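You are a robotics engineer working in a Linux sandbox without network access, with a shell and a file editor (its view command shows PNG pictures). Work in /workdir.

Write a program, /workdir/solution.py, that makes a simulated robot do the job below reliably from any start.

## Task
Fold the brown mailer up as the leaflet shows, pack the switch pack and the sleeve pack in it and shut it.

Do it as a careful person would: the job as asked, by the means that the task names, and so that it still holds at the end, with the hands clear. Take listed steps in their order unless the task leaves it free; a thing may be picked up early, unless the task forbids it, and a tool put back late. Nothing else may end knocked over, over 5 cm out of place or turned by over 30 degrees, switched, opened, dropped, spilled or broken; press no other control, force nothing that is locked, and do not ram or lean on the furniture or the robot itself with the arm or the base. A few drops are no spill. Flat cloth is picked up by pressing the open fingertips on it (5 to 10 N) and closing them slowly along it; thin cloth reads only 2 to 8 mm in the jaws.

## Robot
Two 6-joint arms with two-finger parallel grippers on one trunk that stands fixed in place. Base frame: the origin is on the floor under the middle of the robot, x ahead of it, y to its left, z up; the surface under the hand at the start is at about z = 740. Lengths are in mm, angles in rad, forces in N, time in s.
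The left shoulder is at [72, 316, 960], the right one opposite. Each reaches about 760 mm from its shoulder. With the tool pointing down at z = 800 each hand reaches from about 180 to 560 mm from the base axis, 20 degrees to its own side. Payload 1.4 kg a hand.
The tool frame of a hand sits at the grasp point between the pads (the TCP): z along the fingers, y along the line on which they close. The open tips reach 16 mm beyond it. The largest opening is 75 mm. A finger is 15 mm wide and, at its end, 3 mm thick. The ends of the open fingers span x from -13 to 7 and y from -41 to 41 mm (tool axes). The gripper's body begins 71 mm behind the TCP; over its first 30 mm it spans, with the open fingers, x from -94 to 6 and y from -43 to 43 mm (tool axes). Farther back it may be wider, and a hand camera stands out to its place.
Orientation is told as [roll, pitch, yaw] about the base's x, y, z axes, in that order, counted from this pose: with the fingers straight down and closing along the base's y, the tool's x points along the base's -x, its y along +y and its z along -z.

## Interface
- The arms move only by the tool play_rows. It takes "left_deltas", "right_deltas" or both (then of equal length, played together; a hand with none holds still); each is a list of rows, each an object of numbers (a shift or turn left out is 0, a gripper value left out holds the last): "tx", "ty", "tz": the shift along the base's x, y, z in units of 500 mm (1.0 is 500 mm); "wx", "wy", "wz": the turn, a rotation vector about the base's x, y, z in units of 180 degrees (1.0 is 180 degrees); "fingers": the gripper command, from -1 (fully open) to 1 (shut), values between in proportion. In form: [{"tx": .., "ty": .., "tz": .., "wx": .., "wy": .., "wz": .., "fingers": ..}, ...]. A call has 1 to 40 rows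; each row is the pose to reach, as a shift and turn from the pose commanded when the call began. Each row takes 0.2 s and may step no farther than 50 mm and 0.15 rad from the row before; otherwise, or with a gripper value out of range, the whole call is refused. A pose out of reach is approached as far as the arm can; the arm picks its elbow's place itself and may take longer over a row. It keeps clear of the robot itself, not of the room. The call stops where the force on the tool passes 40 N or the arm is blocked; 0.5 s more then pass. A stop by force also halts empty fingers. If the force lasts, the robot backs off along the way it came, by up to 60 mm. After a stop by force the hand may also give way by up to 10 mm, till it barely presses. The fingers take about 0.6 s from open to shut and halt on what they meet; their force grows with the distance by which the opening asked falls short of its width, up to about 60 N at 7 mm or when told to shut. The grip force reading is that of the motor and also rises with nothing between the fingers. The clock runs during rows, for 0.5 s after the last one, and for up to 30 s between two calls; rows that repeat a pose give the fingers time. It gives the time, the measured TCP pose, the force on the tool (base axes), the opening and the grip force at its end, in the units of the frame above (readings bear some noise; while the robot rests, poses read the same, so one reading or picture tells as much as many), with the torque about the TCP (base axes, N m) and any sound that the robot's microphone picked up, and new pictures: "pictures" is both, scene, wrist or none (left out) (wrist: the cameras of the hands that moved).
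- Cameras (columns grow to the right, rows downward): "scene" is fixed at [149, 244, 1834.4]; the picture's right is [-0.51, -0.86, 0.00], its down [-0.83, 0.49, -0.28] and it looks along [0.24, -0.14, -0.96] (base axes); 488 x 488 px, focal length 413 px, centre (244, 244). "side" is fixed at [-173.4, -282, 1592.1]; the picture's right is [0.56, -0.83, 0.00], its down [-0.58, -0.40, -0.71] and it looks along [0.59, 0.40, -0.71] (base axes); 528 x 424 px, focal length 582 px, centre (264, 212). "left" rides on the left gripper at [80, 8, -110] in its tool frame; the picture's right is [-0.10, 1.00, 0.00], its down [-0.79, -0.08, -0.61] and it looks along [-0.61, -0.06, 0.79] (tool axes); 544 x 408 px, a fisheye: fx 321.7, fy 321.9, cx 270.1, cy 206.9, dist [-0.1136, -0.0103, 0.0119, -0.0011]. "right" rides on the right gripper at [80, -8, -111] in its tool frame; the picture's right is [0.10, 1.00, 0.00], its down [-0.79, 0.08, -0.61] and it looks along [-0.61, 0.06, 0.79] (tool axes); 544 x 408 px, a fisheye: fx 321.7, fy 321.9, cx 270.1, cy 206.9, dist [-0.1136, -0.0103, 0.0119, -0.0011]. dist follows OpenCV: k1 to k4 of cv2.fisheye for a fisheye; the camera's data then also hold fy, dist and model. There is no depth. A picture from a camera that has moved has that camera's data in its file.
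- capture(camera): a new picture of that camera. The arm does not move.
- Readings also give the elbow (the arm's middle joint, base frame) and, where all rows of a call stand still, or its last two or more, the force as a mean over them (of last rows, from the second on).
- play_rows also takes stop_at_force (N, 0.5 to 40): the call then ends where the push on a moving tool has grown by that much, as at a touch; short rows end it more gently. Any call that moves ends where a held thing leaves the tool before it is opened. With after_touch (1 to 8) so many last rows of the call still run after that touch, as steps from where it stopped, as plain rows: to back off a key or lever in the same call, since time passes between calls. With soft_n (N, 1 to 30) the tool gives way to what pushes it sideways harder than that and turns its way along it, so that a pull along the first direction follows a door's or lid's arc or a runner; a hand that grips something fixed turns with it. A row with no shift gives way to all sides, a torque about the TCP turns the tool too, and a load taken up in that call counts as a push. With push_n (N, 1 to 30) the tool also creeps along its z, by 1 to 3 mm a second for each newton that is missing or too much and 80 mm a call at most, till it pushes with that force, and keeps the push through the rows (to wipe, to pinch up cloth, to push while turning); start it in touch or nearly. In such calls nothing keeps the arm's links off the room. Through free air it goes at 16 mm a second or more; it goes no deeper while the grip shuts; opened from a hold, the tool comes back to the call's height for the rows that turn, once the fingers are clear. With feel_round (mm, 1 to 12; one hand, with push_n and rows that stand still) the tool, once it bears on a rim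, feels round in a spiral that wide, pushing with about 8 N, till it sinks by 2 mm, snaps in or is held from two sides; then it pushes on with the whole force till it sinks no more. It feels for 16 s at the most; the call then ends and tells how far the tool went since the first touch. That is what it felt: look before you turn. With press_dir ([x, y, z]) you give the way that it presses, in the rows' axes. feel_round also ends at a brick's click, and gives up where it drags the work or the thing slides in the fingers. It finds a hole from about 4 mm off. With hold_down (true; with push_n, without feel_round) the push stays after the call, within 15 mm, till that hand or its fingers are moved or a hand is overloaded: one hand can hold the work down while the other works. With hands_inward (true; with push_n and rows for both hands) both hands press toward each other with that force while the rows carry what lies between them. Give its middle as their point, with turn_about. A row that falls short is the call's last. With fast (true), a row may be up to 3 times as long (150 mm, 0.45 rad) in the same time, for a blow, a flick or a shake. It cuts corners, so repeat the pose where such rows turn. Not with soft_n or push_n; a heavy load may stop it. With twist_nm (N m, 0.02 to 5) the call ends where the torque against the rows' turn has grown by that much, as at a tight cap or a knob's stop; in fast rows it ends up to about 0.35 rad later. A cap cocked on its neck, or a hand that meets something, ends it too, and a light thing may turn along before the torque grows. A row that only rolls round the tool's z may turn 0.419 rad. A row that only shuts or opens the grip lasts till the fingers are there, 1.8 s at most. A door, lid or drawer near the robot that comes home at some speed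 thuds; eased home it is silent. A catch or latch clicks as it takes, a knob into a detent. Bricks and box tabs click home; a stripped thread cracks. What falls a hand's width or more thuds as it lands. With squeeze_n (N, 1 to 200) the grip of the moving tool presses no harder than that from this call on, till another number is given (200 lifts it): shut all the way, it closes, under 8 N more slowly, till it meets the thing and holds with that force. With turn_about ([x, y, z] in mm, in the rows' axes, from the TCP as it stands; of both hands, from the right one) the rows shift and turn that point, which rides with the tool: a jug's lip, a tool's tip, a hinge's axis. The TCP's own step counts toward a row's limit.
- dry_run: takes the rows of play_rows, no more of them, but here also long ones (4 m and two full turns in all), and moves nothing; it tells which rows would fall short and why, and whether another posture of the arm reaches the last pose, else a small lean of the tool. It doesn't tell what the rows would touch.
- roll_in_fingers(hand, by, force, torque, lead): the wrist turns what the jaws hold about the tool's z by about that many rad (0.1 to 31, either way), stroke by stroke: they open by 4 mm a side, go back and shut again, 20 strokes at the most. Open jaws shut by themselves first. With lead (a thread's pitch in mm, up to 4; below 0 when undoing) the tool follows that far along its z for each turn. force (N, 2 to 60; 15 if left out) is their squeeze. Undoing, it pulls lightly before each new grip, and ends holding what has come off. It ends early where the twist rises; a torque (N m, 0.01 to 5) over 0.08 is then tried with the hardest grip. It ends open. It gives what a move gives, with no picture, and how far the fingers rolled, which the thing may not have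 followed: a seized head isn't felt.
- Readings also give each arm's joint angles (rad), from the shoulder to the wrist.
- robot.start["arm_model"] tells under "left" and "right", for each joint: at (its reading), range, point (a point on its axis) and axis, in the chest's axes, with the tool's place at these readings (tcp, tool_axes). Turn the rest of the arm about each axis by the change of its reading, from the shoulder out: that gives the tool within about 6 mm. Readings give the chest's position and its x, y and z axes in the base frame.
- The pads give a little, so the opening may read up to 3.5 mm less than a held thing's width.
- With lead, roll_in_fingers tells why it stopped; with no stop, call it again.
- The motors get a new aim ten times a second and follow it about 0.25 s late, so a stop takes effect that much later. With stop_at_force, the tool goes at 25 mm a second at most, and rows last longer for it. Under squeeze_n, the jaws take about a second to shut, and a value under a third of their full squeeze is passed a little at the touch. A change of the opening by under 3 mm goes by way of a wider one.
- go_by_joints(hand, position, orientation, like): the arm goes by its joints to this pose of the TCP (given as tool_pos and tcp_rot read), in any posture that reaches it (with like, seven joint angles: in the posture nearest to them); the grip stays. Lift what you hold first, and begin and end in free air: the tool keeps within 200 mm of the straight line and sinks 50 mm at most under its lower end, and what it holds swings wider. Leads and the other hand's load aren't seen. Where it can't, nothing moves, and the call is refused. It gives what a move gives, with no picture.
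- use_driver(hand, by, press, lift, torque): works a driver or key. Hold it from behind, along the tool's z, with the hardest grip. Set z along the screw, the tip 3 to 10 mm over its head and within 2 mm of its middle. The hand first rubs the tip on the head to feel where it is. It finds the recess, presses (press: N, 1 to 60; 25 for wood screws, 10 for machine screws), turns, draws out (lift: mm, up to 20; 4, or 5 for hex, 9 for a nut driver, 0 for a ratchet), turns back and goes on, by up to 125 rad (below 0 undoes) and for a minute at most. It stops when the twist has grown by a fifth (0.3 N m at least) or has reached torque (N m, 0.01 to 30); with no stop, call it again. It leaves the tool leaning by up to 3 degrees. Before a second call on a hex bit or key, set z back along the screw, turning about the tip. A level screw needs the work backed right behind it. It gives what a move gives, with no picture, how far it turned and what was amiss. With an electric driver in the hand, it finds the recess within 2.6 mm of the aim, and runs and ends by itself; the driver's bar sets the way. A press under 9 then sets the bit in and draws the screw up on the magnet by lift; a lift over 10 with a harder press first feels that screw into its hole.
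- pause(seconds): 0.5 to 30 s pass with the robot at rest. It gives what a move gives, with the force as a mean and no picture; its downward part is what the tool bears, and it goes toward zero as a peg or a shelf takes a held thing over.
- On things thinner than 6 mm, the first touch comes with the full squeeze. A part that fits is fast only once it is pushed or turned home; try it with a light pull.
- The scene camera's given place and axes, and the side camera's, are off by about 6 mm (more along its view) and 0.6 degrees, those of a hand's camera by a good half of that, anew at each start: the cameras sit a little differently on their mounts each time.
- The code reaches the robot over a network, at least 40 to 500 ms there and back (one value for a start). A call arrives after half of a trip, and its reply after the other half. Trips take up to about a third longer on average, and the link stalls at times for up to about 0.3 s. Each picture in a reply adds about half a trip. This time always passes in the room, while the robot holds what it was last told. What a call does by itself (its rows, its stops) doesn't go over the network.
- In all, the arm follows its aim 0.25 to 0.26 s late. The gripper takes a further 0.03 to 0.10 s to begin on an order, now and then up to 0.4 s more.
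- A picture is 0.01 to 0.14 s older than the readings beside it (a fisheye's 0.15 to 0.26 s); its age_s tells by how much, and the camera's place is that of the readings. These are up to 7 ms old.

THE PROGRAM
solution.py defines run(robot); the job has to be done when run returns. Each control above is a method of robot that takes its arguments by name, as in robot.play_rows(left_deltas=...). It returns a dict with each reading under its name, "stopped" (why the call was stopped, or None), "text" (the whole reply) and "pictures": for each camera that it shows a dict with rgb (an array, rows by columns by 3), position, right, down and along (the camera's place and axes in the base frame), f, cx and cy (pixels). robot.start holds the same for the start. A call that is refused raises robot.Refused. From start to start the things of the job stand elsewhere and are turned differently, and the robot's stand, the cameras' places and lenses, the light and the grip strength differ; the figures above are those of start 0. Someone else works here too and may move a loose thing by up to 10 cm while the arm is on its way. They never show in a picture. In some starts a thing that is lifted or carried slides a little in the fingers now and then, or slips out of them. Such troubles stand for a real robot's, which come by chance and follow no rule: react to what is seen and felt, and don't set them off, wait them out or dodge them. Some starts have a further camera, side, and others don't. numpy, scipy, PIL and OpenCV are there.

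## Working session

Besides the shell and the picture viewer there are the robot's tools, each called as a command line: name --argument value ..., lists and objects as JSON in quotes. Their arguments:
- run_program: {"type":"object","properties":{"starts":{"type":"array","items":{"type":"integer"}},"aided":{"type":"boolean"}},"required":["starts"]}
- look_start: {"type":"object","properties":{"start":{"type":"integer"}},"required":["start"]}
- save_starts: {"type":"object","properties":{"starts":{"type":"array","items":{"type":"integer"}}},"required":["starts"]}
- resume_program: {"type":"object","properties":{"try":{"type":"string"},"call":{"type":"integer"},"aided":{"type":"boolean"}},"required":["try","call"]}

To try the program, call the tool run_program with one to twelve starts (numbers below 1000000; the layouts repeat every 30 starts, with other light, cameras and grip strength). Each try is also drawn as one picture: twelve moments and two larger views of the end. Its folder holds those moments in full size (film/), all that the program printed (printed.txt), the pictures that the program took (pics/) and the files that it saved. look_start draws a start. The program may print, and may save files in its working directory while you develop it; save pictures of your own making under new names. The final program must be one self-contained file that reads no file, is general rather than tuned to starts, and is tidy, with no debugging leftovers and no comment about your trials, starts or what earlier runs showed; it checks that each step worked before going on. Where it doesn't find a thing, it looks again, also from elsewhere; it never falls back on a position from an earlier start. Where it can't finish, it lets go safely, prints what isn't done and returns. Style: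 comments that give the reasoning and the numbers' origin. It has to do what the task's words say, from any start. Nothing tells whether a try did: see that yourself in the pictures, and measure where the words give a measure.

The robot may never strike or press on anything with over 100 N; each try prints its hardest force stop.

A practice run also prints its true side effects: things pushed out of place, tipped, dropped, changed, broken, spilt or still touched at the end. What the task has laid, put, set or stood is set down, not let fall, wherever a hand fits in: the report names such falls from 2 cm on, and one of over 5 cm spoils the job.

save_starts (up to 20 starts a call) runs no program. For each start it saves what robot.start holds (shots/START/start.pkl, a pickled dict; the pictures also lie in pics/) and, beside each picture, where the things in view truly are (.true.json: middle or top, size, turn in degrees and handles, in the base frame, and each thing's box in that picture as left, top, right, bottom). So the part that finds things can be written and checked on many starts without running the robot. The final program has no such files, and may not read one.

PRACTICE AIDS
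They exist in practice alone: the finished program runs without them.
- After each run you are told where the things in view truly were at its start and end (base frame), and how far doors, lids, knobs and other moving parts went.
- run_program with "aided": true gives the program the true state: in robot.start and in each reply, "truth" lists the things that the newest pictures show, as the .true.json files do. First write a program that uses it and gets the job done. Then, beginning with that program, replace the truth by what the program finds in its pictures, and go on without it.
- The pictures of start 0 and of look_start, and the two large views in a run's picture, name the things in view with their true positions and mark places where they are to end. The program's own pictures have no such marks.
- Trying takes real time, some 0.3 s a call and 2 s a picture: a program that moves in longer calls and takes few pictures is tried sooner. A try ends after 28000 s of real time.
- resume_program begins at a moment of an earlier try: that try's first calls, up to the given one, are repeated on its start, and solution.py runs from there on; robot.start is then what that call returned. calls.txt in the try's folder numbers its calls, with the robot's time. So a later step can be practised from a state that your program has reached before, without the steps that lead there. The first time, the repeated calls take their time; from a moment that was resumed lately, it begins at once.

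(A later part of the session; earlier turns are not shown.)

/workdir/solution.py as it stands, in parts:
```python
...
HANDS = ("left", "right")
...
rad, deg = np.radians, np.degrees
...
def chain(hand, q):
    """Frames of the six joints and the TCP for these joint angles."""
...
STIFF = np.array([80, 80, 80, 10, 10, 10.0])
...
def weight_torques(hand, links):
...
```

```bash
cd /workdir; cat src/a_kin.py src/b_model.py
```

```text
import time
import os
import re
os.environ.setdefault("OPENBLAS_NUM_THREADS", "1")
import numpy as np
import cv2
from scipy import ndimage, optimize
from scipy.spatial.transform import Rotation as Rot

TABLE = 740.0
HANDS = ("left", "right")
SIGN = {"left": 1.0, "right": -1.0}
DOWN = np.diag([-1.0, 1.0, -1.0])      # tool axes with the fingers straight down
X, Y, Z = np.eye(3)
rad, deg = np.radians, np.degrees


def unit(v):
    v = np.asarray(v, float)
    return v / np.linalg.norm(v)


def turn(axis, degrees):
    """Rotation matrix about an axis."""
    return cv2.Rodrigues(unit(axis) * rad(float(degrees)))[0]


def rotvec(R):
    return Rot.from_matrix(R).as_rotvec()


def from_rotvec(w):
    return cv2.Rodrigues(np.array(w, float))[0]


def pose(R=None, p=(0, 0, 0)):
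    T = np.eye(4)
    if R is not None:
        T[:3, :3] = R
    T[:3, 3] = p
    return T


def inv(T):
    return pose(T[:3, :3].T, -T[:3, :3].T @ T[:3, 3])


def apply(T, pts):
    return np.asarray(pts, float) @ T[:3, :3].T + T[:3, 3]


def between(A, B, s):
    return pose(from_rotvec(s * rotvec(B[:3, :3] @ A[:3, :3].T)) @ A[:3, :3], A[:3, 3] + s * (B[:3, 3] - A[:3, 3]))


LIMITS = np.array([[-2.58, 3.01], [-1.53, 2.05], [0.035, 3.05], [-1.535, 1.535], [0.035, 3.106], [-2.059, 2.059]])


def joints_for(hand, T):
    """The six joint angles that put the TCP at T (elbow up), or None out of reach."""
    s = SIGN[hand]
    x, z = T[:3, 0], T[:3, 2]
    w = T[:3, 3] - 166.3 * z - 44.0 * x - (60.0, 300.0 * s, 960.0)
    a = np.arctan2(w[1], w[0])
    ahead, side = np.array([np.cos(a), np.sin(a), 0]), np.array([-np.sin(a), np.cos(a), 0])
    pitch = np.arctan2(-z[2], z @ ahead)
    swing = np.arcsin(np.clip(z @ side, -1, 1))
    r, h = w @ ahead - 20 - 74 * np.cos(pitch), w[2] + 74 * np.sin(pitch)
    d, fore = np.hypot(r, h), np.hypot(245, 60)
    if d > 264 + fore - 1 or d < 40:
        return None
    q2 = np.arctan2(r, h) - np.arccos((264 ** 2 + d * d - fore ** 2) / (2 * 264 * d))
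    q3 = np.arccos((d * d - 264 ** 2 - fore ** 2) / (2 * 264 * fore)) + np.arctan2(60, 245)
    x0 = -np.sin(pitch) * ahead - np.cos(pitch) * Z
    roll = np.arctan2(np.cross(x0, x) @ z, x0 @ x)
    return np.array([-s * a, q2, q3, pitch + np.pi / 2 - q2 - q3, np.pi / 2 + s * swing, -s * roll])


def chain(hand, q):
    """Frames of the six joints and the TCP for these joint angles."""
    s = SIGN[hand]
    steps = (((60, 300 * s, 960), -s * Z * q[0]), ((20, 0, 0), Y * q[1]), ((0, 0, 264), Y * (q[2] - np.pi / 2)),
             ((245, 0, 60), Y * q[3]), ((74, 0, 0), s * Z * (q[4] - np.pi / 2)), ((0, 0, 0), -s * X * q[5]),
             ((166.3, 0, -44), Y * np.pi / 2))
    T, frames = np.eye(4), []
    for p, w in steps:
        T = T @ pose(from_rotvec(w), p)
        frames.append(T)
    return frames


def read_pose(reply, hand):
    return pose(Rot.from_euler("xyz", reply[hand + "_tcp_rot"]).as_matrix() @ DOWN, reply[hand + "_tool_pos"])


def read_joints(reply, hand):
    return np.delete(np.array(reply[hand + "_joint angles"], float), 2)


TIP = np.array([0.0, 0.0, 16.0])
STIFF = np.array([80, 80, 80, 10, 10, 10.0])
DRAG = rad([0.27, 0.8, 0.55, 0.42, 0.45, 0.42])
MASSES = ((1, 1.47, (0, 0, 132)), (2, 0.98, (120, 0, 55)), (3, 0.47, (60, 0, 50)), (4, 0.4, (0, 0, 0)),
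          (5, 0.7, (70, 0, 0)))


def joint_axes(hand, links):
    s = SIGN[hand]
    return (np.array([T[:3, :3] @ a for T, a in zip(links, (-s * Z, Y, Y, Y, s * Z, -s * X))]),
            np.array([T[:3, 3] for T in links[:6]]))


def jacobian(hand, links, point):
    """Metres that a point of the tool goes for each radian of each joint (6 x 3)."""
    axes, origins = joint_axes(hand, links)
    return np.cross(axes, point - origins) / 1000


def weight_torques(hand, links):
    axes, origins = joint_axes(hand, links)
    out = np.zeros(6)
    for k, mass, centre in MASSES:
        arm = apply(links[k], centre) - origins[:k + 1]
        out[:k + 1] += 9.81e-3 * mass * (axes[:k + 1, 0] * arm[:, 1] - axes[:k + 1, 1] * arm[:, 0])
    return out


HALF = 1.5


def _mirror(points):
    return [(-u, v) for u, v in reversed(points)]


def _flip(points):
    return [(u, -v) for u, v in reversed(points)]


def _panels():
    ear = [(90, 59.7), (138, 59.7), (142.3, 64), (142.3, 100), (117.5, 114), (90, 115.8)]
    wing = [(82, 121), (93, 123), (105, 130), (117, 142.3), (134, 166), (134, 202), (82, 221)]
    inner = [(220.5, 20), (223, 21), (223, 39), (220.5, 40), (220.5, 51), (161.1, 53.5)]
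    tuck = [(77.5, 227), (77.5, 262), (74.8, 272), (67.5, 279.3), (57.5, 282)]
    front = [(4, -107.4), (9, -111), (11, -117.4), (90, -117.4), (90, -56.5)]

    def box(u0, u1, v0, v1):
        return [(u0, v0), (u1, v0), (u1, v1), (u0, v1)]
    out = {"floor": (None, (0, 0), X, box(-93.2, 93.2, -56.5, 56.5)),
           "front": ("floor", (0, -56.5), -X, front + _mirror(front)),
           "back": ("floor", (0, 56.5), X, box(-90, 90, 56.5, 117.4)),
           "lid": ("back", (0, 117.4), X, box(-82, 82, 117.4, 227)),
           "tuck": ("lid", (0, 227), X, tuck + _mirror(tuck))}
    for s, tag in ((1, "R"), (-1, "L")):
        for name, parent, u, outline in (
                ("fear", "front", 90, _flip(ear)), ("bear", "back", 90, ear), ("wing", "lid", 82, wing),
                ("outer", "floor", 93.2, box(93.2, 154.2, -58, 58)),
                ("top", "outer" + tag, 154.2, box(154.2, 161.1, -53.5, 53.5)),
                ("inner", "top" + tag, 161.1, _flip(inner) + inner)):
            out[name + tag] = (parent, (s * u, 0), -s * Y, outline if s > 0 else _mirror(outline))
    return out


PANELS = _panels()
NAMES = list(PANELS)
SLOTS = [[(s * 87 + a, t * 30 + b) for a, b in ((-2.2, -12), (-2.2, 12), (2.2, 12), (2.2, -12))]
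         for s in (1, -1) for t in (1, -1)]


def _labels():
    im = np.full((1200, 1200), 255, np.uint8)
    for i, outline in [(i, p[3]) for i, p in enumerate(PANELS.values())] + [(255, s) for s in SLOTS]:
        cv2.fillPoly(im, [np.round((np.array(outline) + 300) * 2).astype(np.int32)], i)
    return im


LABELS = _labels()


def panel_at(uv):
    k = np.clip(np.nan_to_num(uv + 300) * 2 + 0.5, 0, 1199).astype(int)
    return LABELS[k[..., 1], k[..., 0]]


def _rim():
    rows = []
    for i, outline in [(i, p[3]) for i, p in enumerate(PANELS.values())] + [(0, s) for s in SLOTS]:
        pts = np.array(outline, float)
        for a, b in zip(pts, np.roll(pts, -1, 0)):
            n, t = int(round(np.linalg.norm(b - a) / 5)), unit(b - a)
            for k in range(n):
                p = a + (b - a) * (k + 0.5) / n
                other = panel_at(p + 1.0 * np.array([t[1], -t[0]]))
                if other == 255 or other > i and PANELS[NAMES[other]][0] == NAMES[i]:
                    rows.append((i, other, *p, 0, *t, 0))
    rows = np.array(rows)
    return rows[:, 0].astype(int), rows[:, 1].astype(int), rows[:, 2:5], rows[:, 5:8]


RIM_PANEL, RIM_NEXT, RIM_AT, RIM_ALONG = _rim()


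def frames(M, angles):
    out = {}
    for name, (parent, at, axis, _) in PANELS.items():
        if parent is None:
            out[name] = M
        else:
            R, p = from_rotvec(axis * rad(angles.get(name, 0.0))), np.array([*at, 0.0])
            out[name] = out[parent] @ pose(R, p - R @ p)
    return out


def hand_solids(opening):
    def slab(z, x0, x1, y0, y1):
        return [(x, y, z) for x in (x0, x1) for y in (y0, y1)]
    cuts = ((16, -5, 2.5), (-15, -26, 5.5), (-38, -45, 14), (-55, -70, 21), (-66, -94, 21), (-75, -94, 21))
    out = []
    for s in (1, -1):
        rings = [slab(z, x, 6, s * opening / 2, s * (opening / 2 + t)) for z, x, t in cuts]
        out += [a + b for a, b in zip(rings, rings[1:])]
    out += [slab(-68, -94, 6, -43, 43) + slab(-101, -94, 6, -43, 43),
            slab(-101, -74, -14, -30, 30) + slab(-200, -74, -14, -30, 30),
            slab(-112, -14, 80, -12, 12) + slab(-126, -14, 80, -12, 12),
            slab(-100, 74, 108, -21, 21) + slab(-138, 74, 108, -21, 21)]
    return np.array(out, float)
```

```bash
cd /workdir; cat src/c_world.py
```

```text
class View:
    """One picture with its lens and its place as the robot gives it."""

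    def __init__(self, name, pic):
        self.name = name
        self.rgb = np.ascontiguousarray(pic["rgb"]).astype(np.uint8)
        u, _, vt = np.linalg.svd(np.array([pic["right"], pic["down"], pic["along"]], float).T)
        self.given = pose(u @ vt, pic["position"])
        self.f = np.array([pic["f"], pic.get("fy", pic["f"])], float)
        self.c = np.array([pic["cx"], pic["cy"]], float)
        self.dist = np.array(pic["dist"], float) if pic.get("model") == "fisheye" else None
        self.soft = cv2.GaussianBlur(self.rgb.astype(np.float32), (0, 0), 0.7)
        self.hidden = np.ones(self.rgb.shape[:2], np.uint8)
        self.hidden[3:-3, 3:-3] = 0
        if self.dist is not None:
            rows, cols = np.indices(self.hidden.shape)
            self.hidden[np.hypot(cols - self.c[0], rows - self.c[1]) > 0.885 * self.f[0]] = 1
        self.joints = self.strain = None

    def project(self, T, points):
        P = (np.asarray(points, float) - T[:3, 3]) @ T[:3, :3]
        if self.dist is None:
            return P[..., :2] / np.maximum(P[..., 2:], 1.0) * self.f + self.c
        r = np.maximum(np.hypot(P[..., 0], P[..., 1]), 1e-9)
        t = np.arctan2(r, P[..., 2])
        return P[..., :2] * (t * np.polyval([*self.dist[::-1], 1], t * t) / r)[..., None] * self.f + self.c

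    def sample(self, pixels):
        g = pixels.astype(np.float32)
        return (cv2.remap(self.soft, g[..., 0], g[..., 1], cv2.INTER_LINEAR),
                cv2.remap(self.hidden, g[..., 0], g[..., 1], cv2.INTER_NEAREST, borderValue=1) == 0)

    def plan(self, T, xs, ys, z):
        """The level plane at height z as a picture with rows along x, and where it is in sight."""
        gx, gy = np.meshgrid(xs, ys, indexing="ij")
        return self.sample(self.project(T, np.stack([gx, gy, np.full(gx.shape, z)], -1)))

    def hide(self, T, solids, margin):
        mask = np.zeros_like(self.hidden)
        for solid in solids:
            ahead = solid[(solid - T[:3, 3]) @ T[:3, 2] > 5]
            if len(ahead) > 2:
                cv2.fillConvexPoly(mask, cv2.convexHull(self.project(T, ahead).astype(np.int32)), 1)
        self.hidden |= cv2.dilate(mask, np.ones((2 * margin + 1,) * 2, np.uint8))


def finger_tips(view, mount, opening):
    """The pixels of the two open fingertips in their own hand's picture, or None."""
    tips = []
    along, across = np.arange(-45, 30, 0.25), np.arange(-30, 30, 0.25)
    for s in (1, -1):
        p = np.array([5, s * (opening / 2 + 1), 16.0])
        a, b = view.project(mount, [p, p - 10 * Z])
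        d = unit(a - b)
        n = np.array([-d[1], d[0]])
        im = view.sample(a + along[:, None, None] * d + across[None, :, None] * n)[0].mean(2)
        level = (np.percentile(im[:60], 20) + np.median(im[120:])) / 2
        for _ in range(2):
            blobs = ndimage.label(im < level)[0]
            root = blobs[20][blobs[20] > 0]
            if not len(root):
                return None
            finger = blobs == np.bincount(root).argmax()
            end = np.flatnonzero(finger.any(1)).max()
            if not 50 < end < 280 or finger[end - 16].sum() > 50:
                return None
            middle = np.nonzero(finger[end - 16:])[1].mean()
            level = (im[end - 30, int(middle)] + im[end + 14, int(middle)]) / 2
        tips.append(a + along[end] * d + (across[0] + middle * 0.25) * n)
    return np.array(tips)


def first_hits(F, eye, points):
    """For the rays from eye through points: where (1 is at the point) they meet each panel, else infinity."""
    R, o = F[:, :3, :3], F[:, :3, 3]
    e = np.einsum("pi,pij->pj", eye - o, R)
    d = (points - eye) @ R
    t = -e[:, 2:] / np.where(abs(d[..., 2]) < 1e-6, 1e-6, d[..., 2])
    inside = panel_at(e[:, None, :2] + t[..., None] * d[..., :2]) == np.arange(len(F))[:, None]
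    return np.where(inside & (t > 0), t, np.inf)


class World:
    """All that is estimated from pictures, as one Gaussian."""
    ARM = np.r_[1.0, 1.2, 1.2, 2.2, 2.2, 2.8, [0.9] * 3, [5.0] * 3, 0.07, 0.4, [0.3] * 3, [0.25] * 3]
    FIXED = np.r_[6.0, 6.0, 12.0, [0.6] * 3]
    AT = {"left": slice(0, 20), "right": slice(20, 40), "scene": slice(40, 46), "side": slice(46, 52)}
    BOX = ["x", "y", "z", "roll", "pitch", "yaw"] + NAMES[1:]
    INDEX = {name: 52 + i for i, name in enumerate(BOX)}

    def __init__(self):
        spread = np.r_[self.ARM, self.ARM, self.FIXED, self.FIXED, 15, 15, 0.1, 0.03, 0.03, 4, [0.1] * 16]
        self.x, self.P = np.zeros(len(spread)), np.diag(spread ** 2)
        self["z"] = TABLE + HALF
        self.mount = {}

    def __getitem__(self, name):
        return self.x[self.INDEX[name]]

    def __setitem__(self, name, value):
        self.x[self.INDEX[name]] = value

    def spread(self, name):
        return np.sqrt(self.P[self.INDEX[name], self.INDEX[name]])

    def expect(self, **beliefs):
        """Forget what was known of these values: name=(value, spread)."""
        for name, (value, spread) in beliefs.items():
            i = self.INDEX[name]
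            self.P[i] = self.P[:, i] = 0
            self.x[i], self.P[i, i] = value, spread ** 2

    def loosen(self, mm=0.0, **spreads):
        for name, spread in {"x": mm, "y": mm, "yaw": mm / 2, **spreads}.items():
            self.P[self.INDEX[name], self.INDEX[name]] += spread ** 2

    def floor(self):
        b = self.x[52:58]
        return pose(turn(Z, b[5]) @ from_rotvec(rad([b[3], b[4], 0])), b[:3])

    def ground(self):
        """The mailer's axes, level, with the origin on the table under the middle of its floor."""
        return pose(turn(Z, self["yaw"]), (self["x"], self["y"], TABLE))

    def panels(self, **angles):
        return frames(self.floor(), {**dict(zip(NAMES[1:], self.x[58:])), **angles})

    def _base(self, hand, a):
        foot, R = np.array([60, 300 * SIGN[hand], 920.0]), from_rotvec(rad(a[6:9]))
        return pose(R, foot - R @ foot + a[9:12])

    @staticmethod
    def _joint_error(hand, a, q, strain):
        torque = weight_torques(hand, chain(hand, q)) + STIFF * strain
        return rad(a[:6] - (0.12 + a[12]) * np.clip(torque / (STIFF * DRAG), -1, 1)
                   - (1 + a[13]) * torque * (0.04, 0.04, 0.04, 0.1, 0.1, 0.1))

    def tool(self, hand, q, strain, a=None):
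        """Where the TCP truly is when the joints read q and trail their command by strain."""
        a = self.x[self.AT[hand]] if a is None else a
        return self._base(hand, a) @ chain(hand, q + self._joint_error(hand, a, q, strain))[-1]

    def true_joints(self, hand, T):
        return joints_for(hand, inv(self._base(hand, self.x[self.AT[hand]])) @ T)

    def reading_for(self, hand, q, strain):
        return q - self._joint_error(hand, self.x[self.AT[hand]], q, strain)

    def camera(self, view, a=None):
        a = self.x[self.AT[view.name]] if a is None else a
        if view.name not in HANDS:
            return view.given @ pose(from_rotvec(rad(a[3:])), a[:3])
        R = from_rotvec(rad(a[14:17]))
        return (self.tool(view.name, view.joints, view.strain, a) @ pose(R, TIP - R @ TIP + a[17:20])
                @ self.mount[view.name])

    def _camera_slopes(self, view):
        """Shift and turn (own axes) of the camera for each unit of its parameters and of this picture's jitter."""
        a, back = self.x[self.AT[view.name]], inv(self.camera(view))
        moved = [back @ self.camera(view, a + 0.01 * e) for e in np.eye(len(a))]
        slopes = np.array([[*D[:3, 3], D[2, 1], D[0, 2], D[1, 0]] for D in moved]).T * 100
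        if view.name not in HANDS:
            return slopes, np.diag([0.05] * 3 + [2e-4] * 3)
        loose = 1 + 0.5 * abs(view.strain * STIFF).max()
        return slopes, np.diag([0.35] * 3 + [rad(0.09)] * 3) * loose

    def rim_in(self, view, T):
        """The rim points that this view shows: indices, places, pixels, outward normals, and which have card behind."""
        F = np.array(list(self.panels().values()))
        R, eye = F[RIM_PANEL, :3, :3], T[:3, 3]
        p = np.einsum("nij,nj->ni", R, RIM_AT) + F[RIM_PANEL, :3, 3]
        t, face = np.einsum("nij,nj->ni", R, RIM_ALONG), R[:, :, 2]
        out = np.cross(t, face)
        k = np.cross(t, p - eye)
        far = np.linalg.norm(p - eye, axis=1)
        across = np.linalg.norm(k, axis=1)
        k *= (np.sign((k * out).sum(1)) / np.maximum(across, 1e-6))[:, None]
        crease = RIM_NEXT != 255
        p = p + HALF * np.where(crease[:, None], k, np.sign((k * face).sum(1))[:, None] * face)
        pixel = far / view.f[0]
        hits = first_hits(F, eye, p + k * (2.5 * pixel)[:, None]).min(0)
        covered = first_hits(F, eye, p - k * (2.0 * pixel)[:, None])
        covered[RIM_PANEL, np.arange(len(p))] = np.inf
        covered[RIM_NEXT[crease], np.flatnonzero(crease)] = np.inf
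        open_ = np.isinf(hits)
        keep = (across > 0.25 * far) & (open_ | ((hits - 1) * far > 6) & ((covered.min(0) - 1) * far > -4))
        uv = view.project(T, p)
        keep &= view.sample(uv[None])[1][0] & ((p - eye) @ T[:3, 2] > 20)
        i = np.flatnonzero(keep)
        p, uv = p[i], uv[i]
        grad = np.stack([view.project(T, p + 0.01 * e) - uv for e in np.eye(3)], 2) * 100
        along = np.einsum("nij,nj->ni", grad, t[i])
        normal = np.c_[along[:, 1], -along[:, 0]] / np.linalg.norm(along, axis=1)[:, None]
        normal *= np.sign(np.einsum("ni,nij,nj->n", normal, grad, k[i]))[:, None]
        return i, p, uv, normal, np.einsum("ni,nij->nj", normal, grad), open_[i]

    def _box_slopes(self, panel, p, g):
        F = self.panels()
        M = F["floor"]
        moment = np.cross(p - M[:3, 3], g) * rad(1)
        J = np.zeros((len(p), 22))
        J[:, :3], J[:, 3:6] = g, moment @ np.c_[M[:3, :2], Z]
        for j, name in enumerate(NAMES[1:]):
            _, at, axis, _ = PANELS[name]
            on = CARRIES[j + 1, panel]
            J[on, 6 + j] = np.cross(p[on] - apply(F[name], (*at, 0)), g[on]) @ (F[name][:3, :3] @ axis) * rad(1)
        return J

    def fit(self, views, rounds=7, inner=False):
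        """Pull the model's rim onto the edges in these pictures; gives the share of the rim that lies on one."""
        n, x0 = len(self.x), self.x.copy()
        size = n + 6 * len(views)
        C = np.eye(size)
        C[:n, :n] = self.P
        prior, d = np.linalg.inv(C), np.zeros(size)
        slopes = [self._camera_slopes(v) for v in views]
        wide = C
        for turn_ in range(rounds):
            Js, offsets, widths, found, panels = [], [], [], [], []
            for j, (view, (slope, jitter)) in enumerate(zip(views, slopes)):
                own = slice(n + 6 * j, n + 6 * j + 6)
                e = jitter @ d[own]
                T = view.T = self.camera(view) @ pose(from_rotvec(e[3:]), e[:3])
                i, p, uv, normal, g, open_ = self.rim_in(view, T)
                if not inner:
                    i, p, uv, normal, g, open_ = (a[open_] for a in (i, p, uv, normal, g, open_))
                if not len(i):
                    continue
                Jc = -np.c_[g @ T[:3, :3], np.cross(p - T[:3, 3], g) @ T[:3, :3]]
                J = np.zeros((len(i), size))
                J[:, self.AT[view.name]], J[:, own] = Jc @ slope, Jc @ jitter
                J[:, 52:n] = self._box_slopes(RIM_PANEL[i], p, g)
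                width = np.clip(2.5 * np.sqrt(((J @ wide) * J).sum(1)), 3, 45)
                offset, ok = find_edges(view, uv, normal, width, open_)
                Js.append(J), offsets.append(offset), widths.append(width), found.append(ok * np.where(open_, 1, .3))
                panels.append(RIM_PANEL[i])
                view.marks = uv, normal, offset, ok, open_
            if not Js:
                self.x = x0
                return 0.0
            J, r, width, ok, panel = map(np.concatenate, (Js, offsets, widths, found, panels))
            step = np.zeros(size)
            for k in range(5):
                scale = np.maximum(0.8, width / (2 + 2 * k))
                w = ok / (1 + ((r - J @ step) / scale) ** 2) ** (1 + (k > 1)) / (1.5 * scale) ** 2
                H = prior + J.T @ (J * w[:, None])
                step = np.linalg.solve(H, J.T @ (w * r) - prior @ d)
            d += step
            self.x = x0 + d[:n]
            C = np.linalg.inv(H)
            wide = 0.35 * wide + 0.65 * C
        self.P = (C[:n, :n] + C[:n, :n].T) / 2
        good = (ok > 0) & (abs(r - J @ step) < 1.5)
        self.support = {name: (int(good[panel == i].sum()), int((panel == i).sum())) for i, name in enumerate(NAMES)}
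        return good.mean()


def _carries(upper, name):
    return name is not None and (name == upper or _carries(upper, PANELS[name][0]))


CARRIES = np.array([[_carries(a, b) for b in NAMES] for a in NAMES])


def edge_strength(view, uv, normal, steps, open_):
    colour, seen = view.sample(uv[:, None] + steps[None, :, None] * normal[:, None])
    brown, light = colour[..., 0] - colour[..., 1], colour.mean(2)
    level = light.mean(1, keepdims=True) + 20
    return np.where(open_[:, None], brown[:, :-2] - brown[:, 2:], abs(light[:, :-2] - light[:, 2:])) / level * seen[:, 1:-1]


def find_edges(view, uv, normal, width, open_):
    """How far along each normal the nearest good edge lies (pixels), and whether there is one."""
    reach = int(np.ceil(width.max())) + 2
    steps = np.arange(-reach, reach + 1.0)
    strength, steps = edge_strength(view, uv, normal, steps, open_), steps[1:-1]
    near = np.clip(1 - 0.5 * (steps / width[:, None]) ** 2, 0, 1) * (abs(steps) <= width[:, None])
    peak = (strength[:, 1:-1] >= strength[:, :-2]) & (strength[:, 1:-1] >= strength[:, 2:])
    score = (strength * near)[:, 1:-1] * peak
    j, rows = score.argmax(1) + 1, np.arange(len(uv))
    a, b, c = strength[rows, j - 1], strength[rows, j], strength[rows, j + 1]
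    return steps[j] + np.clip(0.5 * (a - c) / np.minimum(a - 2 * b + c, -1e-6), -1, 1), score.max(1) > 0.05


def find_blank(view, T):
    """The flat blank's place and turn in a picture of the whole table, and how well it matches (1 is fully)."""
    cell = 5.0
    xs, ys = np.arange(-150, 1000, cell), np.arange(-700, 700, cell)
    colour, seen = view.plan(T, xs, ys, TABLE + 2 * HALF)
    brown = (colour[..., 0] - colour[..., 1]) / (colour.mean(2) + 10)
    middle = seen & (abs(xs - 480) < 200)[:, None] & (abs(ys - 50) < 400)
    low, high = np.percentile(brown[middle], (20, 92))
    card = (np.clip(((brown - low) / (high - low) - 0.6) * 5, -1, 1) * seen).astype(np.float32)
    grid = np.stack(np.meshgrid(*[np.arange(-300, 301, cell)] * 2, indexing="ij"), -1)
    best = (-1,)
    for yaw in range(-270, 90, 4):
        shape = (panel_at(grid @ turn(Z, yaw)[:2, :2]) != 255).astype(np.float32)
        pattern = 2 * shape - cv2.dilate(shape, np.ones((7, 7), np.uint8))
        _, score, _, (col, row) = cv2.minMaxLoc(cv2.matchTemplate(card, pattern, cv2.TM_CCORR))
        best = max(best, (score / abs(pattern).sum(), xs[row] + 300, ys[col] + 300, yaw))
    return best
```

```bash
cd /workdir; cat src/d_rig.py src/e_setup.py
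```

```text
class Trouble(Exception):
    """A step did not work."""


def arm_solids(hand, links):
    """Boxes round the upper arm, the forearm and the wrist."""
    def block(T, xs, ys, zs):
        return apply(T, [(x, y, z) for x in xs for y in ys for z in zs])
    return [block(links[1], (-40, 40), (-45, 45), (-40, 305)), block(links[2], (-40, 280), (-40, 40), (20, 100)),
            block(links[3], (-35, 108), (-38, 38), (-35, 100)), block(links[4], (-32, 70), (-32, 32), (-32, 40))]


class Arm:
    """One arm: its last readings and the pose that it was last told."""

    def __init__(self, hand, world, start):
        self.hand, self.world = hand, world
        self.told = read_pose(start, hand)
        self.lag = np.zeros(6)
        self.trim = np.zeros(6)
        self.force = np.zeros(3)
        self.read(start)
        self.goal = self.now()

    def read(self, reply):
        self.q = read_joints(reply, self.hand)
        self.opening = reply[self.hand + "_opening"]
        self.felt = np.array(reply[self.hand + "_ft_force"], float)

    def strain(self):
        q = joints_for(self.hand, self.told)
        return np.zeros(6) if q is None else q - self.q

    def now(self):
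        return self.world.tool(self.hand, self.q, self.strain())

    def tip(self):
        return apply(self.now(), TIP)

    def miss(self):
        return self.tip() - apply(self.goal, TIP)

    def solids(self):
        return list(apply(self.now(), hand_solids(self.opening))) + arm_solids(self.hand, chain(self.hand, self.q))

    def room(self, T):
        """How far (rad) the joints stay from their ends at this pose; below 0 out of reach."""
        q = self.world.true_joints(self.hand, T)
        if q is None:
            return -1.0
        q = q - rad(self.world.x[World.AT[self.hand]][:6])
        return min((q - LIMITS[:, 0]).min(), (LIMITS[:, 1] - q).min())

    def order(self, T, force):
        """The pose to command so that the tool comes to T and pushes with this force."""
        q, before = self.world.true_joints(self.hand, T), self.world.true_joints(self.hand, self.goal)
        if q is None:
            raise Trouble(f"the {self.hand} hand can't reach {T[:3, 3].round()}")
        if before is not None:
            self.lag = np.clip(self.lag + (q - before) / rad(0.15), -1, 1)
        strain = jacobian(self.hand, chain(self.hand, q), apply(T, TIP)) @ force / STIFF + DRAG * self.lag
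        self.goal, self.force = T, np.array(force, float)
        q = self.world.reading_for(self.hand, q, strain) + strain + self.trim
        inside = np.clip(q, LIMITS[:, 0] + 0.02, LIMITS[:, 1] - 0.02)
        if abs(inside - q).max() > 0.12:
            raise Trouble(f"the {self.hand} arm can't take the posture {q.round(2)} for {T[:3, 3].round()}")
        return chain(self.hand, inside)[-1]

    def line(self, *stops, speed=80.0):
        """Rows (pose, force, opening) that take the fingertip straight from stop to stop at this speed (mm/s)."""
        rows, A, before = [], self.goal @ pose(None, TIP), self.force
        for stop in stops:
            stop = stop if isinstance(stop, dict) else {"to": stop}
            B = stop["to"] @ pose(None, TIP) if "to" in stop else A
            force = np.array(stop.get("force", (0, 0, 0)), float)
            step = stop.get("speed", speed) * 0.2
            n = int(np.ceil(max(stop.get("rows", 1), np.linalg.norm(B[:3, 3] - A[:3, 3]) / step,
                                np.linalg.norm(rotvec(B[:3, :3] @ A[:3, :3].T)) / 0.11,
                                np.linalg.norm(force - before) / 4)))
            rows += [(between(A, B, k / n) @ pose(None, -TIP), before + (force - before) * k / n, stop.get("open"))
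                     for k in range(1, n + 1)]
            A, before = B, force
        return rows

    def swing(self, T, opening=None):
        """Rows for a long move through free air, straight in the joints so that all of it is in reach."""
        a, b = self.world.true_joints(self.hand, self.goal), self.world.true_joints(self.hand, T)
        if a is None or b is None:
            raise Trouble(f"the {self.hand} hand can't reach {T[:3, 3].round()}")
        base = T @ inv(chain(self.hand, b)[-1])
        low = min(apply(self.goal, TIP)[2], apply(T, TIP)[2])
        rows, last = [], self.goal
        for s in np.linspace(0, 1, 201)[1:]:
            P = base @ chain(self.hand, a + s * (b - a))[-1]
            if (s == 1 or np.linalg.norm(P[:3, 3] - last[:3, 3]) > 33
                    or np.trace(P[:3, :3] @ last[:3, :3].T) < 1 + 2 * np.cos(0.11)):
                last = P.copy()
                P[2, 3] += max(0, low - apply(P, TIP)[2])
                rows.append((P if self.room(P) > 0.02 else last, np.zeros(3), opening))
        return rows


class Rig:
    """The robot, seen through the calibration."""

    def __init__(self, robot):
        self.robot, self.world = robot, World()
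        self.arms = {h: Arm(h, self.world, robot.start) for h in HANDS}
        self.left, self.right = self.arms.values()
        self.fixed = [c for c in ("scene", "side") if c in robot.start["pictures"]]
        self.given_mount = {h: inv(read_pose(robot.start, h)) @ View(h, robot.start["pictures"][h]).given
                            for h in HANDS}
        self.world.mount = dict(self.given_mount)
        self.heard = ""

    def play(self, plans, **options):
        """Play the rows of one arm or of both ({arm: rows}); the shorter plan waits at its end."""
        count = max(len(rows) for rows in plans.values())
        before = {arm: (arm.goal, arm.force, arm.lag) for arm in plans}
        try:
            steps = [{arm: (arm.order(T, force), opening) for arm, plan in plans.items()
                      for T, force, opening in [plan[min(k, len(plan) - 1)]]} for k in range(count)]
        except Trouble:
            for arm in plans:
                arm.goal, arm.force, arm.lag = before[arm]
            raise
        held = {arm: (arm.told, None) for arm in self.arms.values() if arm not in plans}
        for _ in range(4):
            steps, why = self._play_steps(steps, options)
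            if not why:
                return
            # A fingertip that skips on the table trips the force limit for an instant; that drops the
            # commands of both hands. With no load left, the rest of the move is taken up again.
            if "limit" not in why or max(np.linalg.norm(arm.felt) for arm in self.arms.values()) > 25:
                break
            steps = [{**{arm: (arm.told, None) for arm in plans}, **held}] + [{**held, **step} for step in steps]
        for arm in self.arms.values():
            arm.goal, arm.force, arm.lag = arm.now(), np.zeros(3), np.zeros(6)
        raise Trouble(why)

    def _play_steps(self, steps, options):
        """Send the commands in calls of 40 rows; gives those that are left after a stop, and its reason."""
        fine, last = [], {arm: arm.told for arm in steps[0]}
        for step in steps:
            parts = int(np.ceil(max(max(np.linalg.norm(T[:3, 3] - last[a][:3, 3]) / 49, 0.5,
                                        np.linalg.norm(rotvec(T[:3, :3] @ last[a][:3, :3].T)) / 0.147)
                                    for a, (T, _) in step.items())))
            fine += [{a: (between(last[a], T, j / parts), opening) for a, (T, opening) in step.items()}
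                     for j in range(1, parts + 1)]
            last = {a: T for a, (T, _) in step.items()}
        for k in range(0, len(fine), 40):
            why = self._send(fine[k:k + 40], options)
            if why:
                row = re.search(r"row (\d+)", why)
                return fine[k + (max(int(row[1]) - 2, 0) if row else 0):], why
        return [], None

    def _send(self, steps, options):
        call = {}
        for arm in steps[0]:
            rows = call[arm.hand + "_deltas"] = []
            for T, opening in (step[arm] for step in steps):
                change = np.r_[(T[:3, 3] - arm.told[:3, 3]) / 500, rotvec(T[:3, :3] @ arm.told[:3, :3].T) / np.pi]
                rows.append(dict(zip(("tx", "ty", "tz", "wx", "wy", "wz"), map(float, change))))
                if opening is not None:
                    rows[-1]["fingers"] = float(1 - opening / 37.5)
        reply = self.robot.play_rows(**call, **options)
        self.heard += reply["text"]
        why = reply["stopped"] or next((line for line in reply["text"].split("\n") if "out of reach" in line), None)
        for arm in self.arms.values():
            arm.read(reply)
            if reply["stopped"] or why and arm in steps[-1]:
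                arm.told = read_pose(reply, arm.hand)
            elif arm in steps[-1]:
                arm.told = steps[-1][arm][0]
        return why

    def move(self, arm, *stops, speed=80.0, **options):
        self.play({arm: arm.line(*stops, speed=speed)}, **options)

    def swing(self, arm, T, opening=None):
        self.play({arm: arm.swing(T, opening)})

    def settle(self, *arms, within=1.0):
        """Nudge free arms on till their fingertips are where they should be."""
        for _ in range(3):
            off = [arm for arm in arms if np.linalg.norm(arm.miss()) > within]
            if not off:
                break
            for arm in off:
                short = self.world.true_joints(arm.hand, arm.goal) - self.world.true_joints(arm.hand, arm.now())
                lag = np.clip(arm.lag + short / rad(0.15), -1, 1)
                arm.trim = np.clip(arm.trim + short * (0.8 - 0.2 * abs(lag - arm.lag)), -0.02, 0.02)
                arm.lag = lag
            self.play({arm: [(arm.goal, arm.force, None)] for arm in off})

    def view(self, name):
        view = View(name, self.robot.capture(camera=name)["pictures"][name])
        if name in HANDS:
            arm = self.arms[name]
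            q = joints_for(name, view.given @ inv(self.given_mount[name]))
            arm.q = arm.q if q is None else q
            view.joints, view.strain = arm.q, arm.strain()
        view.T = self.world.camera(view)
        for arm in self.arms.values():
            if arm.hand == name:
                view.hide(self.world.mount[name], hand_solids(arm.opening)[:11], 5)
            else:
                view.hide(view.T, arm.solids(), 6 if name in HANDS else 3)
        return view

    def look(self, *cameras, **options):
        self.views = [self.view(name) for name in cameras]
        return self.world.fit(self.views, **options)


def grip_pose(point, yaw=0.0, lean=0.0, spin=0.0, at=TIP):
    """The tool pose with its point `at` on `point`: spun about the fingers, which then lean towards `yaw`."""
    R = turn(Z, yaw) @ turn(Y, -lean) @ turn(Z, spin) @ DOWN
    return pose(R, point - R @ at)


class Setup(Rig):
    def rest_pose(self, arm):
        s = SIGN[arm.hand]
        return grip_pose((300, s * 400, 920), s * 10, 15)

    def park(self, *arms, opening=None):
        self.play({arm: arm.swing(self.rest_pose(arm), opening) for arm in arms or self.arms.values()})

    def find_mailer(self):
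        self.park(opening=75)
        self.views = [self.view(name) for name in self.fixed]
        score, *place = find_blank(self.views[0], self.views[0].T)
        if score < 0.6:
            raise Trouble("the flat mailer is not to be seen")
        self.world["x"], self.world["y"], self.world["yaw"] = place
        self.world.fit(self.views[:1], rounds=10)
        self.overview = self.views

    def seat_camera(self, arm):
        """Find how the hand's camera sits on its mount from where it sees the two open fingertips."""
        view, mount = self.view(arm.hand), self.given_mount[arm.hand]
        tips = finger_tips(view, mount, 75)
        if tips is None:
            return False
        model = [(5, s * 38.5, 15.5) for s in (1, -1)]
        fit = optimize.least_squares(lambda d: (view.project(mount @ pose(None, d), model) - tips).ravel(), np.zeros(3))
        if abs(fit.fun).max() > 2 or abs(fit.x).max() > 16:
            return False
        self.world.mount[arm.hand] = mount @ pose(None, fit.x)
        self.views = [view]
        return True

    def calibrate(self, arm):
        s, world = SIGN[arm.hand], self.world
        middle = apply(world.ground(), (0, 45, 0))
        away = middle - (60, 300 * s, TABLE)
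        bearing = deg(np.arctan2(away[1], away[0]))
        seated = False
        for back, height, yaw, lean, spin in ((20, 110, 0, 15, 0), (30, 70, 0, 10, 70), (0, 60, -50, 40, 30),
                                              (-40, 60, 0, 45, 0), (20, 60, 45, 35, -50), (60, 50, 0, 0, -75)):
            for more in range(0, 40, 4):
                T = grip_pose(middle - (back + more) * unit(away) + height * Z, bearing + s * yaw, lean + more, s * spin)
                if arm.room(T) > 0.2:
                    break
            self.swing(arm, T, 0 if seated else 75)
            if seated:
                share = self.look(arm.hand, rounds=10)
            elif self.seat_camera(arm):
                seated, share = True, world.fit(self.views, rounds=12)
            else:
                continue
            self.report("cal", share)
        if not seated:
            raise Trouble(f"the {arm.hand} hand's camera does not show its fingertips")
        arm.goal = arm.now()
        self.park(arm)
```

```bash
cd /workdir; cat dev/dbg.py dev/h.py dev/e6.py dev/e7.py dev/mk.sh
```

```text
import pickle, os, traceback, glob, copy
np.set_printoptions(precision=1, suppress=True, linewidth=200)
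SHORT={"front wall":"front","back wall":"back","lid":"lid","tuck flap":"tuck"}
for _a,_b in (("left","L"),("right","R")):
    for _c,_d in (("front ear","fear"),("back ear","bear"),("lid wing","wing"),("outer wall","outer"),("wall top","top"),("inner wall","inner")): SHORT[_a+" "+_c]=_d+_b
class Logged:
    def __init__(s, robot):
        s._r = robot; s.start = robot.start; s.Refused = robot.Refused; s.n=0; s.truth={}; s.t=0
    def __getattr__(s, n):
        if n.startswith("_"): raise AttributeError(n)
        f = getattr(s._r, n)
        def g(**k):
            r = f(**k); s.n+=1; s.t=r.get("t",s.t)
            for l in r["text"].split("\n"):
                if l and not l.startswith(('t:','left_','right_','chest','truth','taken','stops so')) and 'joints allow' not in l and n!="capture": print("   #",s.n,l[:160])
            if r.get("pictures"):
                for t in r.get("truth",[]):
                    if t["name"][13:] in SHORT: s.truth[SHORT[t["name"][13:]]]=t["now"]
                    if t["name"]=="brown mailer": s.truth["M"]=(*map(int,t["centre"]),int(t["yaw"]),int(t["tilt"]))
                    if t["name"].endswith("pack"): s.__dict__.setdefault("packs",{})[t["name"]]=t
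            return r
        return g
class Dev:
    shots=0
    def view(s,name):
        v=super().view(name); s.__dict__.setdefault("fresh",[]).append(v); return v
    def _send(s,steps,options):
        q0={a:a.q.copy() for a in steps[0]}
        try: return super()._send(steps,options)
        finally:
            for a in steps[0]:
                g=s.world.true_joints(a.hand,a.goal); n=s.world.true_joints(a.hand,a.now())
                if g is None or n is None: continue
                f=lambda v:" ".join("%6.2f"%x for x in v)
                open("joints.txt","a").write("%3d %s %2d | mv %s | strain %s | lag %s | short %s | F %s | felt %s | miss %s | q %s\n"%(s.robot.n,a.hand[0],len(steps),f(deg(a.q-q0[a])),f(deg(a.strain())),f(a.lag),f(deg(g-n)),f(a.force),f(a.felt),f(a.miss()),f(a.q)))
    def report(s,tag,*a,quiet=False):
        w=s.world; tr=s.robot.truth
        line="%d t%d %s %s | %.1f %.1f %.1f %s"%(s.robot.n,s.robot.t,tag," ".join("%.2f"%x if isinstance(x,float) else str(x) for x in a),w["x"],w["y"],w["yaw"]," ".join("%s=%.0f"%(n,w[n]) for n in NAMES[1:] if abs(w[n])>2))
        if tr: line+=" || "+" ".join("%s=%s"%(k,v if k=="M" or abs(v)<5 else round(v)) for k,v in sorted(tr.items()) if k=="M" or abs(v)>=1)
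        open("report.txt","a").write(line+"\n")
        if not quiet and tag!="cal" and not QUIET: print(line)
        vs=[]
        for v in s.__dict__.get("fresh",[]):
            u=copy.copy(v); u.soft=None; vs.append(u.__dict__)
        pickle.dump(dict(n=s.robot.n,tag=tag,views=vs,world=dict(w.__dict__),truth=dict(tr),arms={h:(a.now(),a.opening,a.q) for h,a in s.arms.items()}),open("shots.pkl","ab"))
        s.fresh=[]; s.__dict__.setdefault('last',{}).update(tr); s.robot.truth={}
    def peek(s,tag,*cams):
        for c in cams: s.view(c)
        G=s.world.ground()
        s.report(tag,*["%s%s f%s"%(h[0],apply(inv(G),a.tip()).round().astype(int),(a.felt@G[:3,:3]).round().astype(int)) for h,a in s.arms.items() if a.tip()[2]<900])
    def check(s,tag):
        st={k:v for k,v in s.__dict__.items() if k not in("robot","world","arms","left","right","views","overview","fresh")}
        d=dict(st=st,world=s.world.__dict__,arms={h:{k:v for k,v in a.__dict__.items() if k!="world"} for h,a in s.arms.items()},overview=[v.__dict__ for v in s.__dict__.get("overview",[])])
        r=s.robot.pause(seconds=0.5); d["n"]=s.robot.n; d["tag"]=tag; d["key"]=np.r_[r["t"],r["left_tool_pos"],r["right_tool_pos"]]
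        pickle.dump(d,open("ck_%s.pkl"%tag,"wb")); open("report.txt","a").write("CHECKPOINT %s call %d\n"%(tag,s.robot.n))
        open("/workdir/dev/ck.txt","a").write(" ".join(map(str,d["key"]))+" "+os.path.abspath("ck_%s.pkl"%tag)+"\n")
        if not QUIET: print("CHECKPOINT",tag,"call",s.robot.n)
QUIET=False
def begin(robot,cls):
    robot=Logged(robot); C=type("D",(Dev,cls),{}); r=robot.start
    if r["t"]==0: return C(robot),None
    key=np.r_[r["t"],r["left_tool_pos"],r["right_tool_pos"]]
    e,_,f=min((np.abs(np.array(l.split()[:7],float)-key).sum(),-i,l.split()[7]) for i,l in enumerate(open("/workdir/dev/ck.txt")))
    d=pickle.load(open(f,"rb")); print("resumed",f,"mismatch %.1f"%e)
    s=C.__new__(C); s.__dict__.update(d["st"]); s.robot=robot; robot.n=d["n"]; s.world=World(); s.world.__dict__.update(d["world"]); s.arms={}
    for h in HANDS:
        a=Arm.__new__(Arm); a.__dict__.update(d["arms"][h]); a.world=s.world; a.read(r); s.arms[h]=a
    s.left,s.right=s.arms.values(); s.overview=[]
    for v in d["overview"]: u=View.__new__(View); u.__dict__.update(v); s.overview.append(u)
    return s,d["tag"]
def bench(s): return s.world.ground() @ pose(turn(Z,90))
def at(s,x,y,h,yaw=0,lean=0,spin=0,at=TIP,B=None): return (bench(s) if B is None else B) @ grip_pose(np.array([x,y,h],float),yaw,lean,spin,at)
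def fb(s,*f): return bench(s)[:3,:3]@np.array(f,float)
def show(s,tag,*cams):
    for c in cams: s.view(c)
    G=bench(s)
    s.report(tag,*["%s%s f%s"%(h[0],ii(apply(inv(G),a.tip())),ii(a.felt@G[:3,:3])) for h,a in s.arms.items() if a.tip()[2]<900 and (h in cams or not set(cams)&set(HANDS))])
def ii(v): return "("+",".join("%d"%round(x) for x in v)+")"
def low_corner(R,opening=0,d=-Z):
    c=np.array([(x,y*(opening/2+2),16) for x in (-5,6) for y in (1,-1)]); h=c@R.T@d
    return c[h>h.max()-0.3].mean(0)
def on(s,x,y,h,yaw=0,lean=0,spin=0,opening=0,B=None):
    return at(s,x,y,h,yaw,lean,spin,low_corner(grip_pose(np.zeros(3),yaw,lean,spin)[:3,:3],opening),B)
def shift(T,*d): return pose(None,np.array(d,float).ravel())@T
def run(robot):
    s,tag=begin(robot,Setup)
    L,R=s.left,s.right; w=s.world
    G=pose(None,(415,0,TABLE))
    for k in range(2):
        B=bench(s); down={}; go={}
        for a in (L,R):
            g=SIGN[a.hand]; p=apply(B,(0,g*110,3)); d=(apply(G,(0,g*110,3))-p)/0.55
            T=grip_pose(p+Z,-g*45,20,g*45); F=3.8*unit(d)-5*Z
            down[a]=a.swing(shift(T,0,0,20),0); go[a]=(T,d,F)
        s.play(down)
        s.play({a:a.line(dict(to=T,speed=35),dict(force=-5*Z),dict(force=F),dict(to=shift(T,d),force=F,rows=10),dict(force=F,rows=2),dict(force=-3*Z,rows=2),speed=200) for a,(T,d,F) in go.items()})
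        print([(ii(d),ii(a.tip()-apply(T,TIP))) for a,(T,d,F) in go.items()])
        s.play({a:a.line(shift(a.goal,0,0,60),speed=150) for a in (L,R)})
        w.expect(x=(415,12),y=(0,12),yaw=(-90,5))
        s.report("look",s.look("scene",rounds=10),s.look("left","right",rounds=10))
    s.check("placed")
    hold=lambda h: on(s,82,-30,h,60,30,30,75)
    E=lambda y,h=0,lean=62: on(s,82,y,h,-90,lean,90,40)
    def A(a,r=52.3,F=5,T=0.3):
        c,n=np.cos(rad(a)),np.sin(rad(a))
        return dict(to=E(91+r*c,r*n),force=fb(s,0,-F*c-T*n,-F*n+T*c),rows=1)
    s.play({R:R.swing(hold(25),75),L:L.swing(E(152,25),40)})
    s.play({R:R.line(hold(3),dict(force=(0,0,-14)),speed=35),L:L.line(E(152),dict(force=fb(s,0,0.5,-1)),speed=40)}); show(s,"low","left")
    s.check("ear")
    s.move(L,dict(to=E(143),force=fb(s,0,-1,-1.2),speed=12),dict(A(0,T=-1.2),rows=2)); show(s,"push","left")
    for a in (10,20,30,36):
        s.move(L,A(a-10),A(a-5),A(a)); show(s,"a%d"%a,"left")
    s.move(L,A(36,F=0,T=0),A(36,r=68,F=0,T=0)); show(s,"off","left")
    s.check("off")
def run(robot):
    s,tag=begin(robot,Setup); s.park(opening=0)
    rng=np.random.default_rng(1); D=[]
    def log(kind):
        for a in s.arms.values(): D.append((a.hand,kind,a.q.copy(),a.strain(),a.lag.copy(),a.q-q0[a]))
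    for k in range(30):
        P={}
        for a in s.arms.values():
            g=SIGN[a.hand]
            while True:
                T=grip_pose(np.array([rng.uniform(330,520),g*rng.uniform(170,300),rng.uniform(860,900)]),-g*rng.uniform(0,100),rng.uniform(0,65),g*rng.uniform(40,100))
                if a.room(T)>0.15 and apply(T,(0,0,-220))[0]>250: break
            P[a]=a.swing(T)
        q0={a:a.q for a in P}; s.play(P); log("swing")
        if k%5==0:
            r=s.robot.pause(seconds=1.5)
            for a in P: a.read(r)
            log("wait")
        q0={a:a.q for a in P}; s.play({a:a.line(shift(a.goal,rng.normal(size=3)*9),speed=40) for a in P}); log("line")
    pickle.dump(D,open("D.pkl","wb"))
#!/bin/bash
cd /workdir; cat src/*.py dev/dbg.py "$@" > solution.py; python3 -m py_compile solution.py
```

```bash
cd /workdir; cat > /tmp/an.py <<'E'
import sys; sys.path.insert(0,'/workdir')
from solution import *
np.set_printoptions(precision=2, suppress=True, linewidth=200)
for st in (26,2):
    D=pickle.load(open(f'runs/028_start{st}/D.pkl','rb'))
    for h in HANDS:
        d=[x for x in D if x[0]==h]
        S=deg(np.array([x[3] for x in d])); M=deg(np.array([x[5] for x in d])); W=np.array([weight_torques(h,chain(h,x[2])) for x in d]); K=np.array([x[1] for x in d]); Lg=np.array([x[4] for x in d])
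        for j in range(6):
            out=[]
            for kind in ("swing","line"):
                m=(K==kind)&(abs(M[:,j])>1.0)
                A=np.c_[np.sign(M[m,j]),deg(W[m,j]/STIFF[j])] if j else np.c_[np.sign(M[m,j]),np.ones(m.sum())]
                if m.sum()<4: continue
                c=np.linalg.lstsq(A,S[m,j],rcond=None)[0]
                out.append("%s n%d %s res %.2f"%(kind,m.sum(),c*[1,100 if j else 1],(S[m,j]-A@c).std()))
            print(st,h[0],j,"W/K %.1f"%deg(W[:,j].mean()/STIFF[j]),*out,"wait",abs(M[K=="wait",j]).max().round(2))
E
python3 /tmp/an.py
```

```text
26 l 0 W/K 0.0 swing n25 [0.27 0.04] res 0.11 line n19 [0.3  0.04] res 0.10 wait 24.92
26 l 1 W/K -5.9 swing n27 [ 0.6  -0.32] res 0.21 line n23 [0.7  1.44] res 0.19 wait 42.11
26 l 2 W/K -3.8 swing n28 [0.46 1.88] res 0.27 line n24 [0.54 4.19] res 0.19 wait 54.14
26 l 3 W/K -4.0 swing n30 [0.38 0.54] res 0.25 line n20 [ 0.41 -2.32] res 0.17 wait 111.21
26 l 4 W/K -0.8 swing n29 [0.47 4.73] res 0.15 line n4 [0.48 7.74] res 0.21 wait 40.11
26 l 5 W/K 0.0 swing n30 [ 0.36 -0.  ] res 0.15 line n19 [0.44 0.  ] res 0.11 wait 44.92
26 r 0 W/K 0.0 swing n29 [ 0.28 -0.01] res 0.08 line n13 [ 0.27 -0.03] res 0.09 wait 39.19
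26 r 1 W/K -6.2 swing n30 [0.71 0.24] res 0.16 line n18 [0.64 0.7 ] res 0.16 wait 23.2
26 r 2 W/K -3.9 swing n29 [0.49 3.13] res 0.22 line n20 [0.37 1.66] res 0.18 wait 41.25
26 r 3 W/K -3.1 swing n30 [0.39 0.68] res 0.17 line n17 [ 0.31 -1.64] res 0.21 wait 64.11
26 r 4 W/K -0.6 swing n30 [0.43 8.95] res 0.16 wait 45.09
26 r 5 W/K -0.0 swing n30 [0.45 0.  ] res 0.14 line n16 [ 0.49 -0.  ] res 0.14 wait 86.57
2 l 0 W/K 0.0 swing n25 [0.26 0.09] res 0.09 line n19 [0.34 0.04] res 0.10 wait 24.81
2 l 1 W/K -5.8 swing n27 [ 0.61 -2.95] res 0.23 line n22 [ 0.66 -1.32] res 0.25 wait 42.11
2 l 2 W/K -3.8 swing n28 [0.59 7.  ] res 0.27 line n24 [0.57 9.52] res 0.25 wait 54.2
2 l 3 W/K -4.1 swing n29 [ 0.45 -1.41] res 0.21 line n20 [ 0.49 -2.08] res 0.22 wait 111.1
2 l 4 W/K -0.8 swing n30 [0.48 2.22] res 0.14 line n4 [ 0.59 23.53] res 0.16 wait 39.71
2 l 5 W/K 0.0 swing n30 [0.46 0.  ] res 0.14 line n18 [ 0.52 -0.  ] res 0.15 wait 44.98
2 r 0 W/K 0.0 swing n29 [ 0.26 -0.02] res 0.09 line n13 [ 0.27 -0.04] res 0.11 wait 39.08
2 r 1 W/K -6.2 swing n30 [0.66 0.66] res 0.14 line n17 [0.7  1.59] res 0.23 wait 22.98
2 r 2 W/K -3.9 swing n29 [0.49 3.69] res 0.21 line n20 [0.44 3.62] res 0.30 wait 40.45
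2 r 3 W/K -3.1 swing n30 [0.39 1.76] res 0.19 line n17 [0.23 0.37] res 0.27 wait 64.34
2 r 4 W/K -0.6 swing n29 [ 0.44 15.87] res 0.15 wait 45.03
2 r 5 W/K 0.0 swing n30 [0.42 0.  ] res 0.15 line n18 [ 0.35 -0.  ] res 0.15 wait 86.69
```

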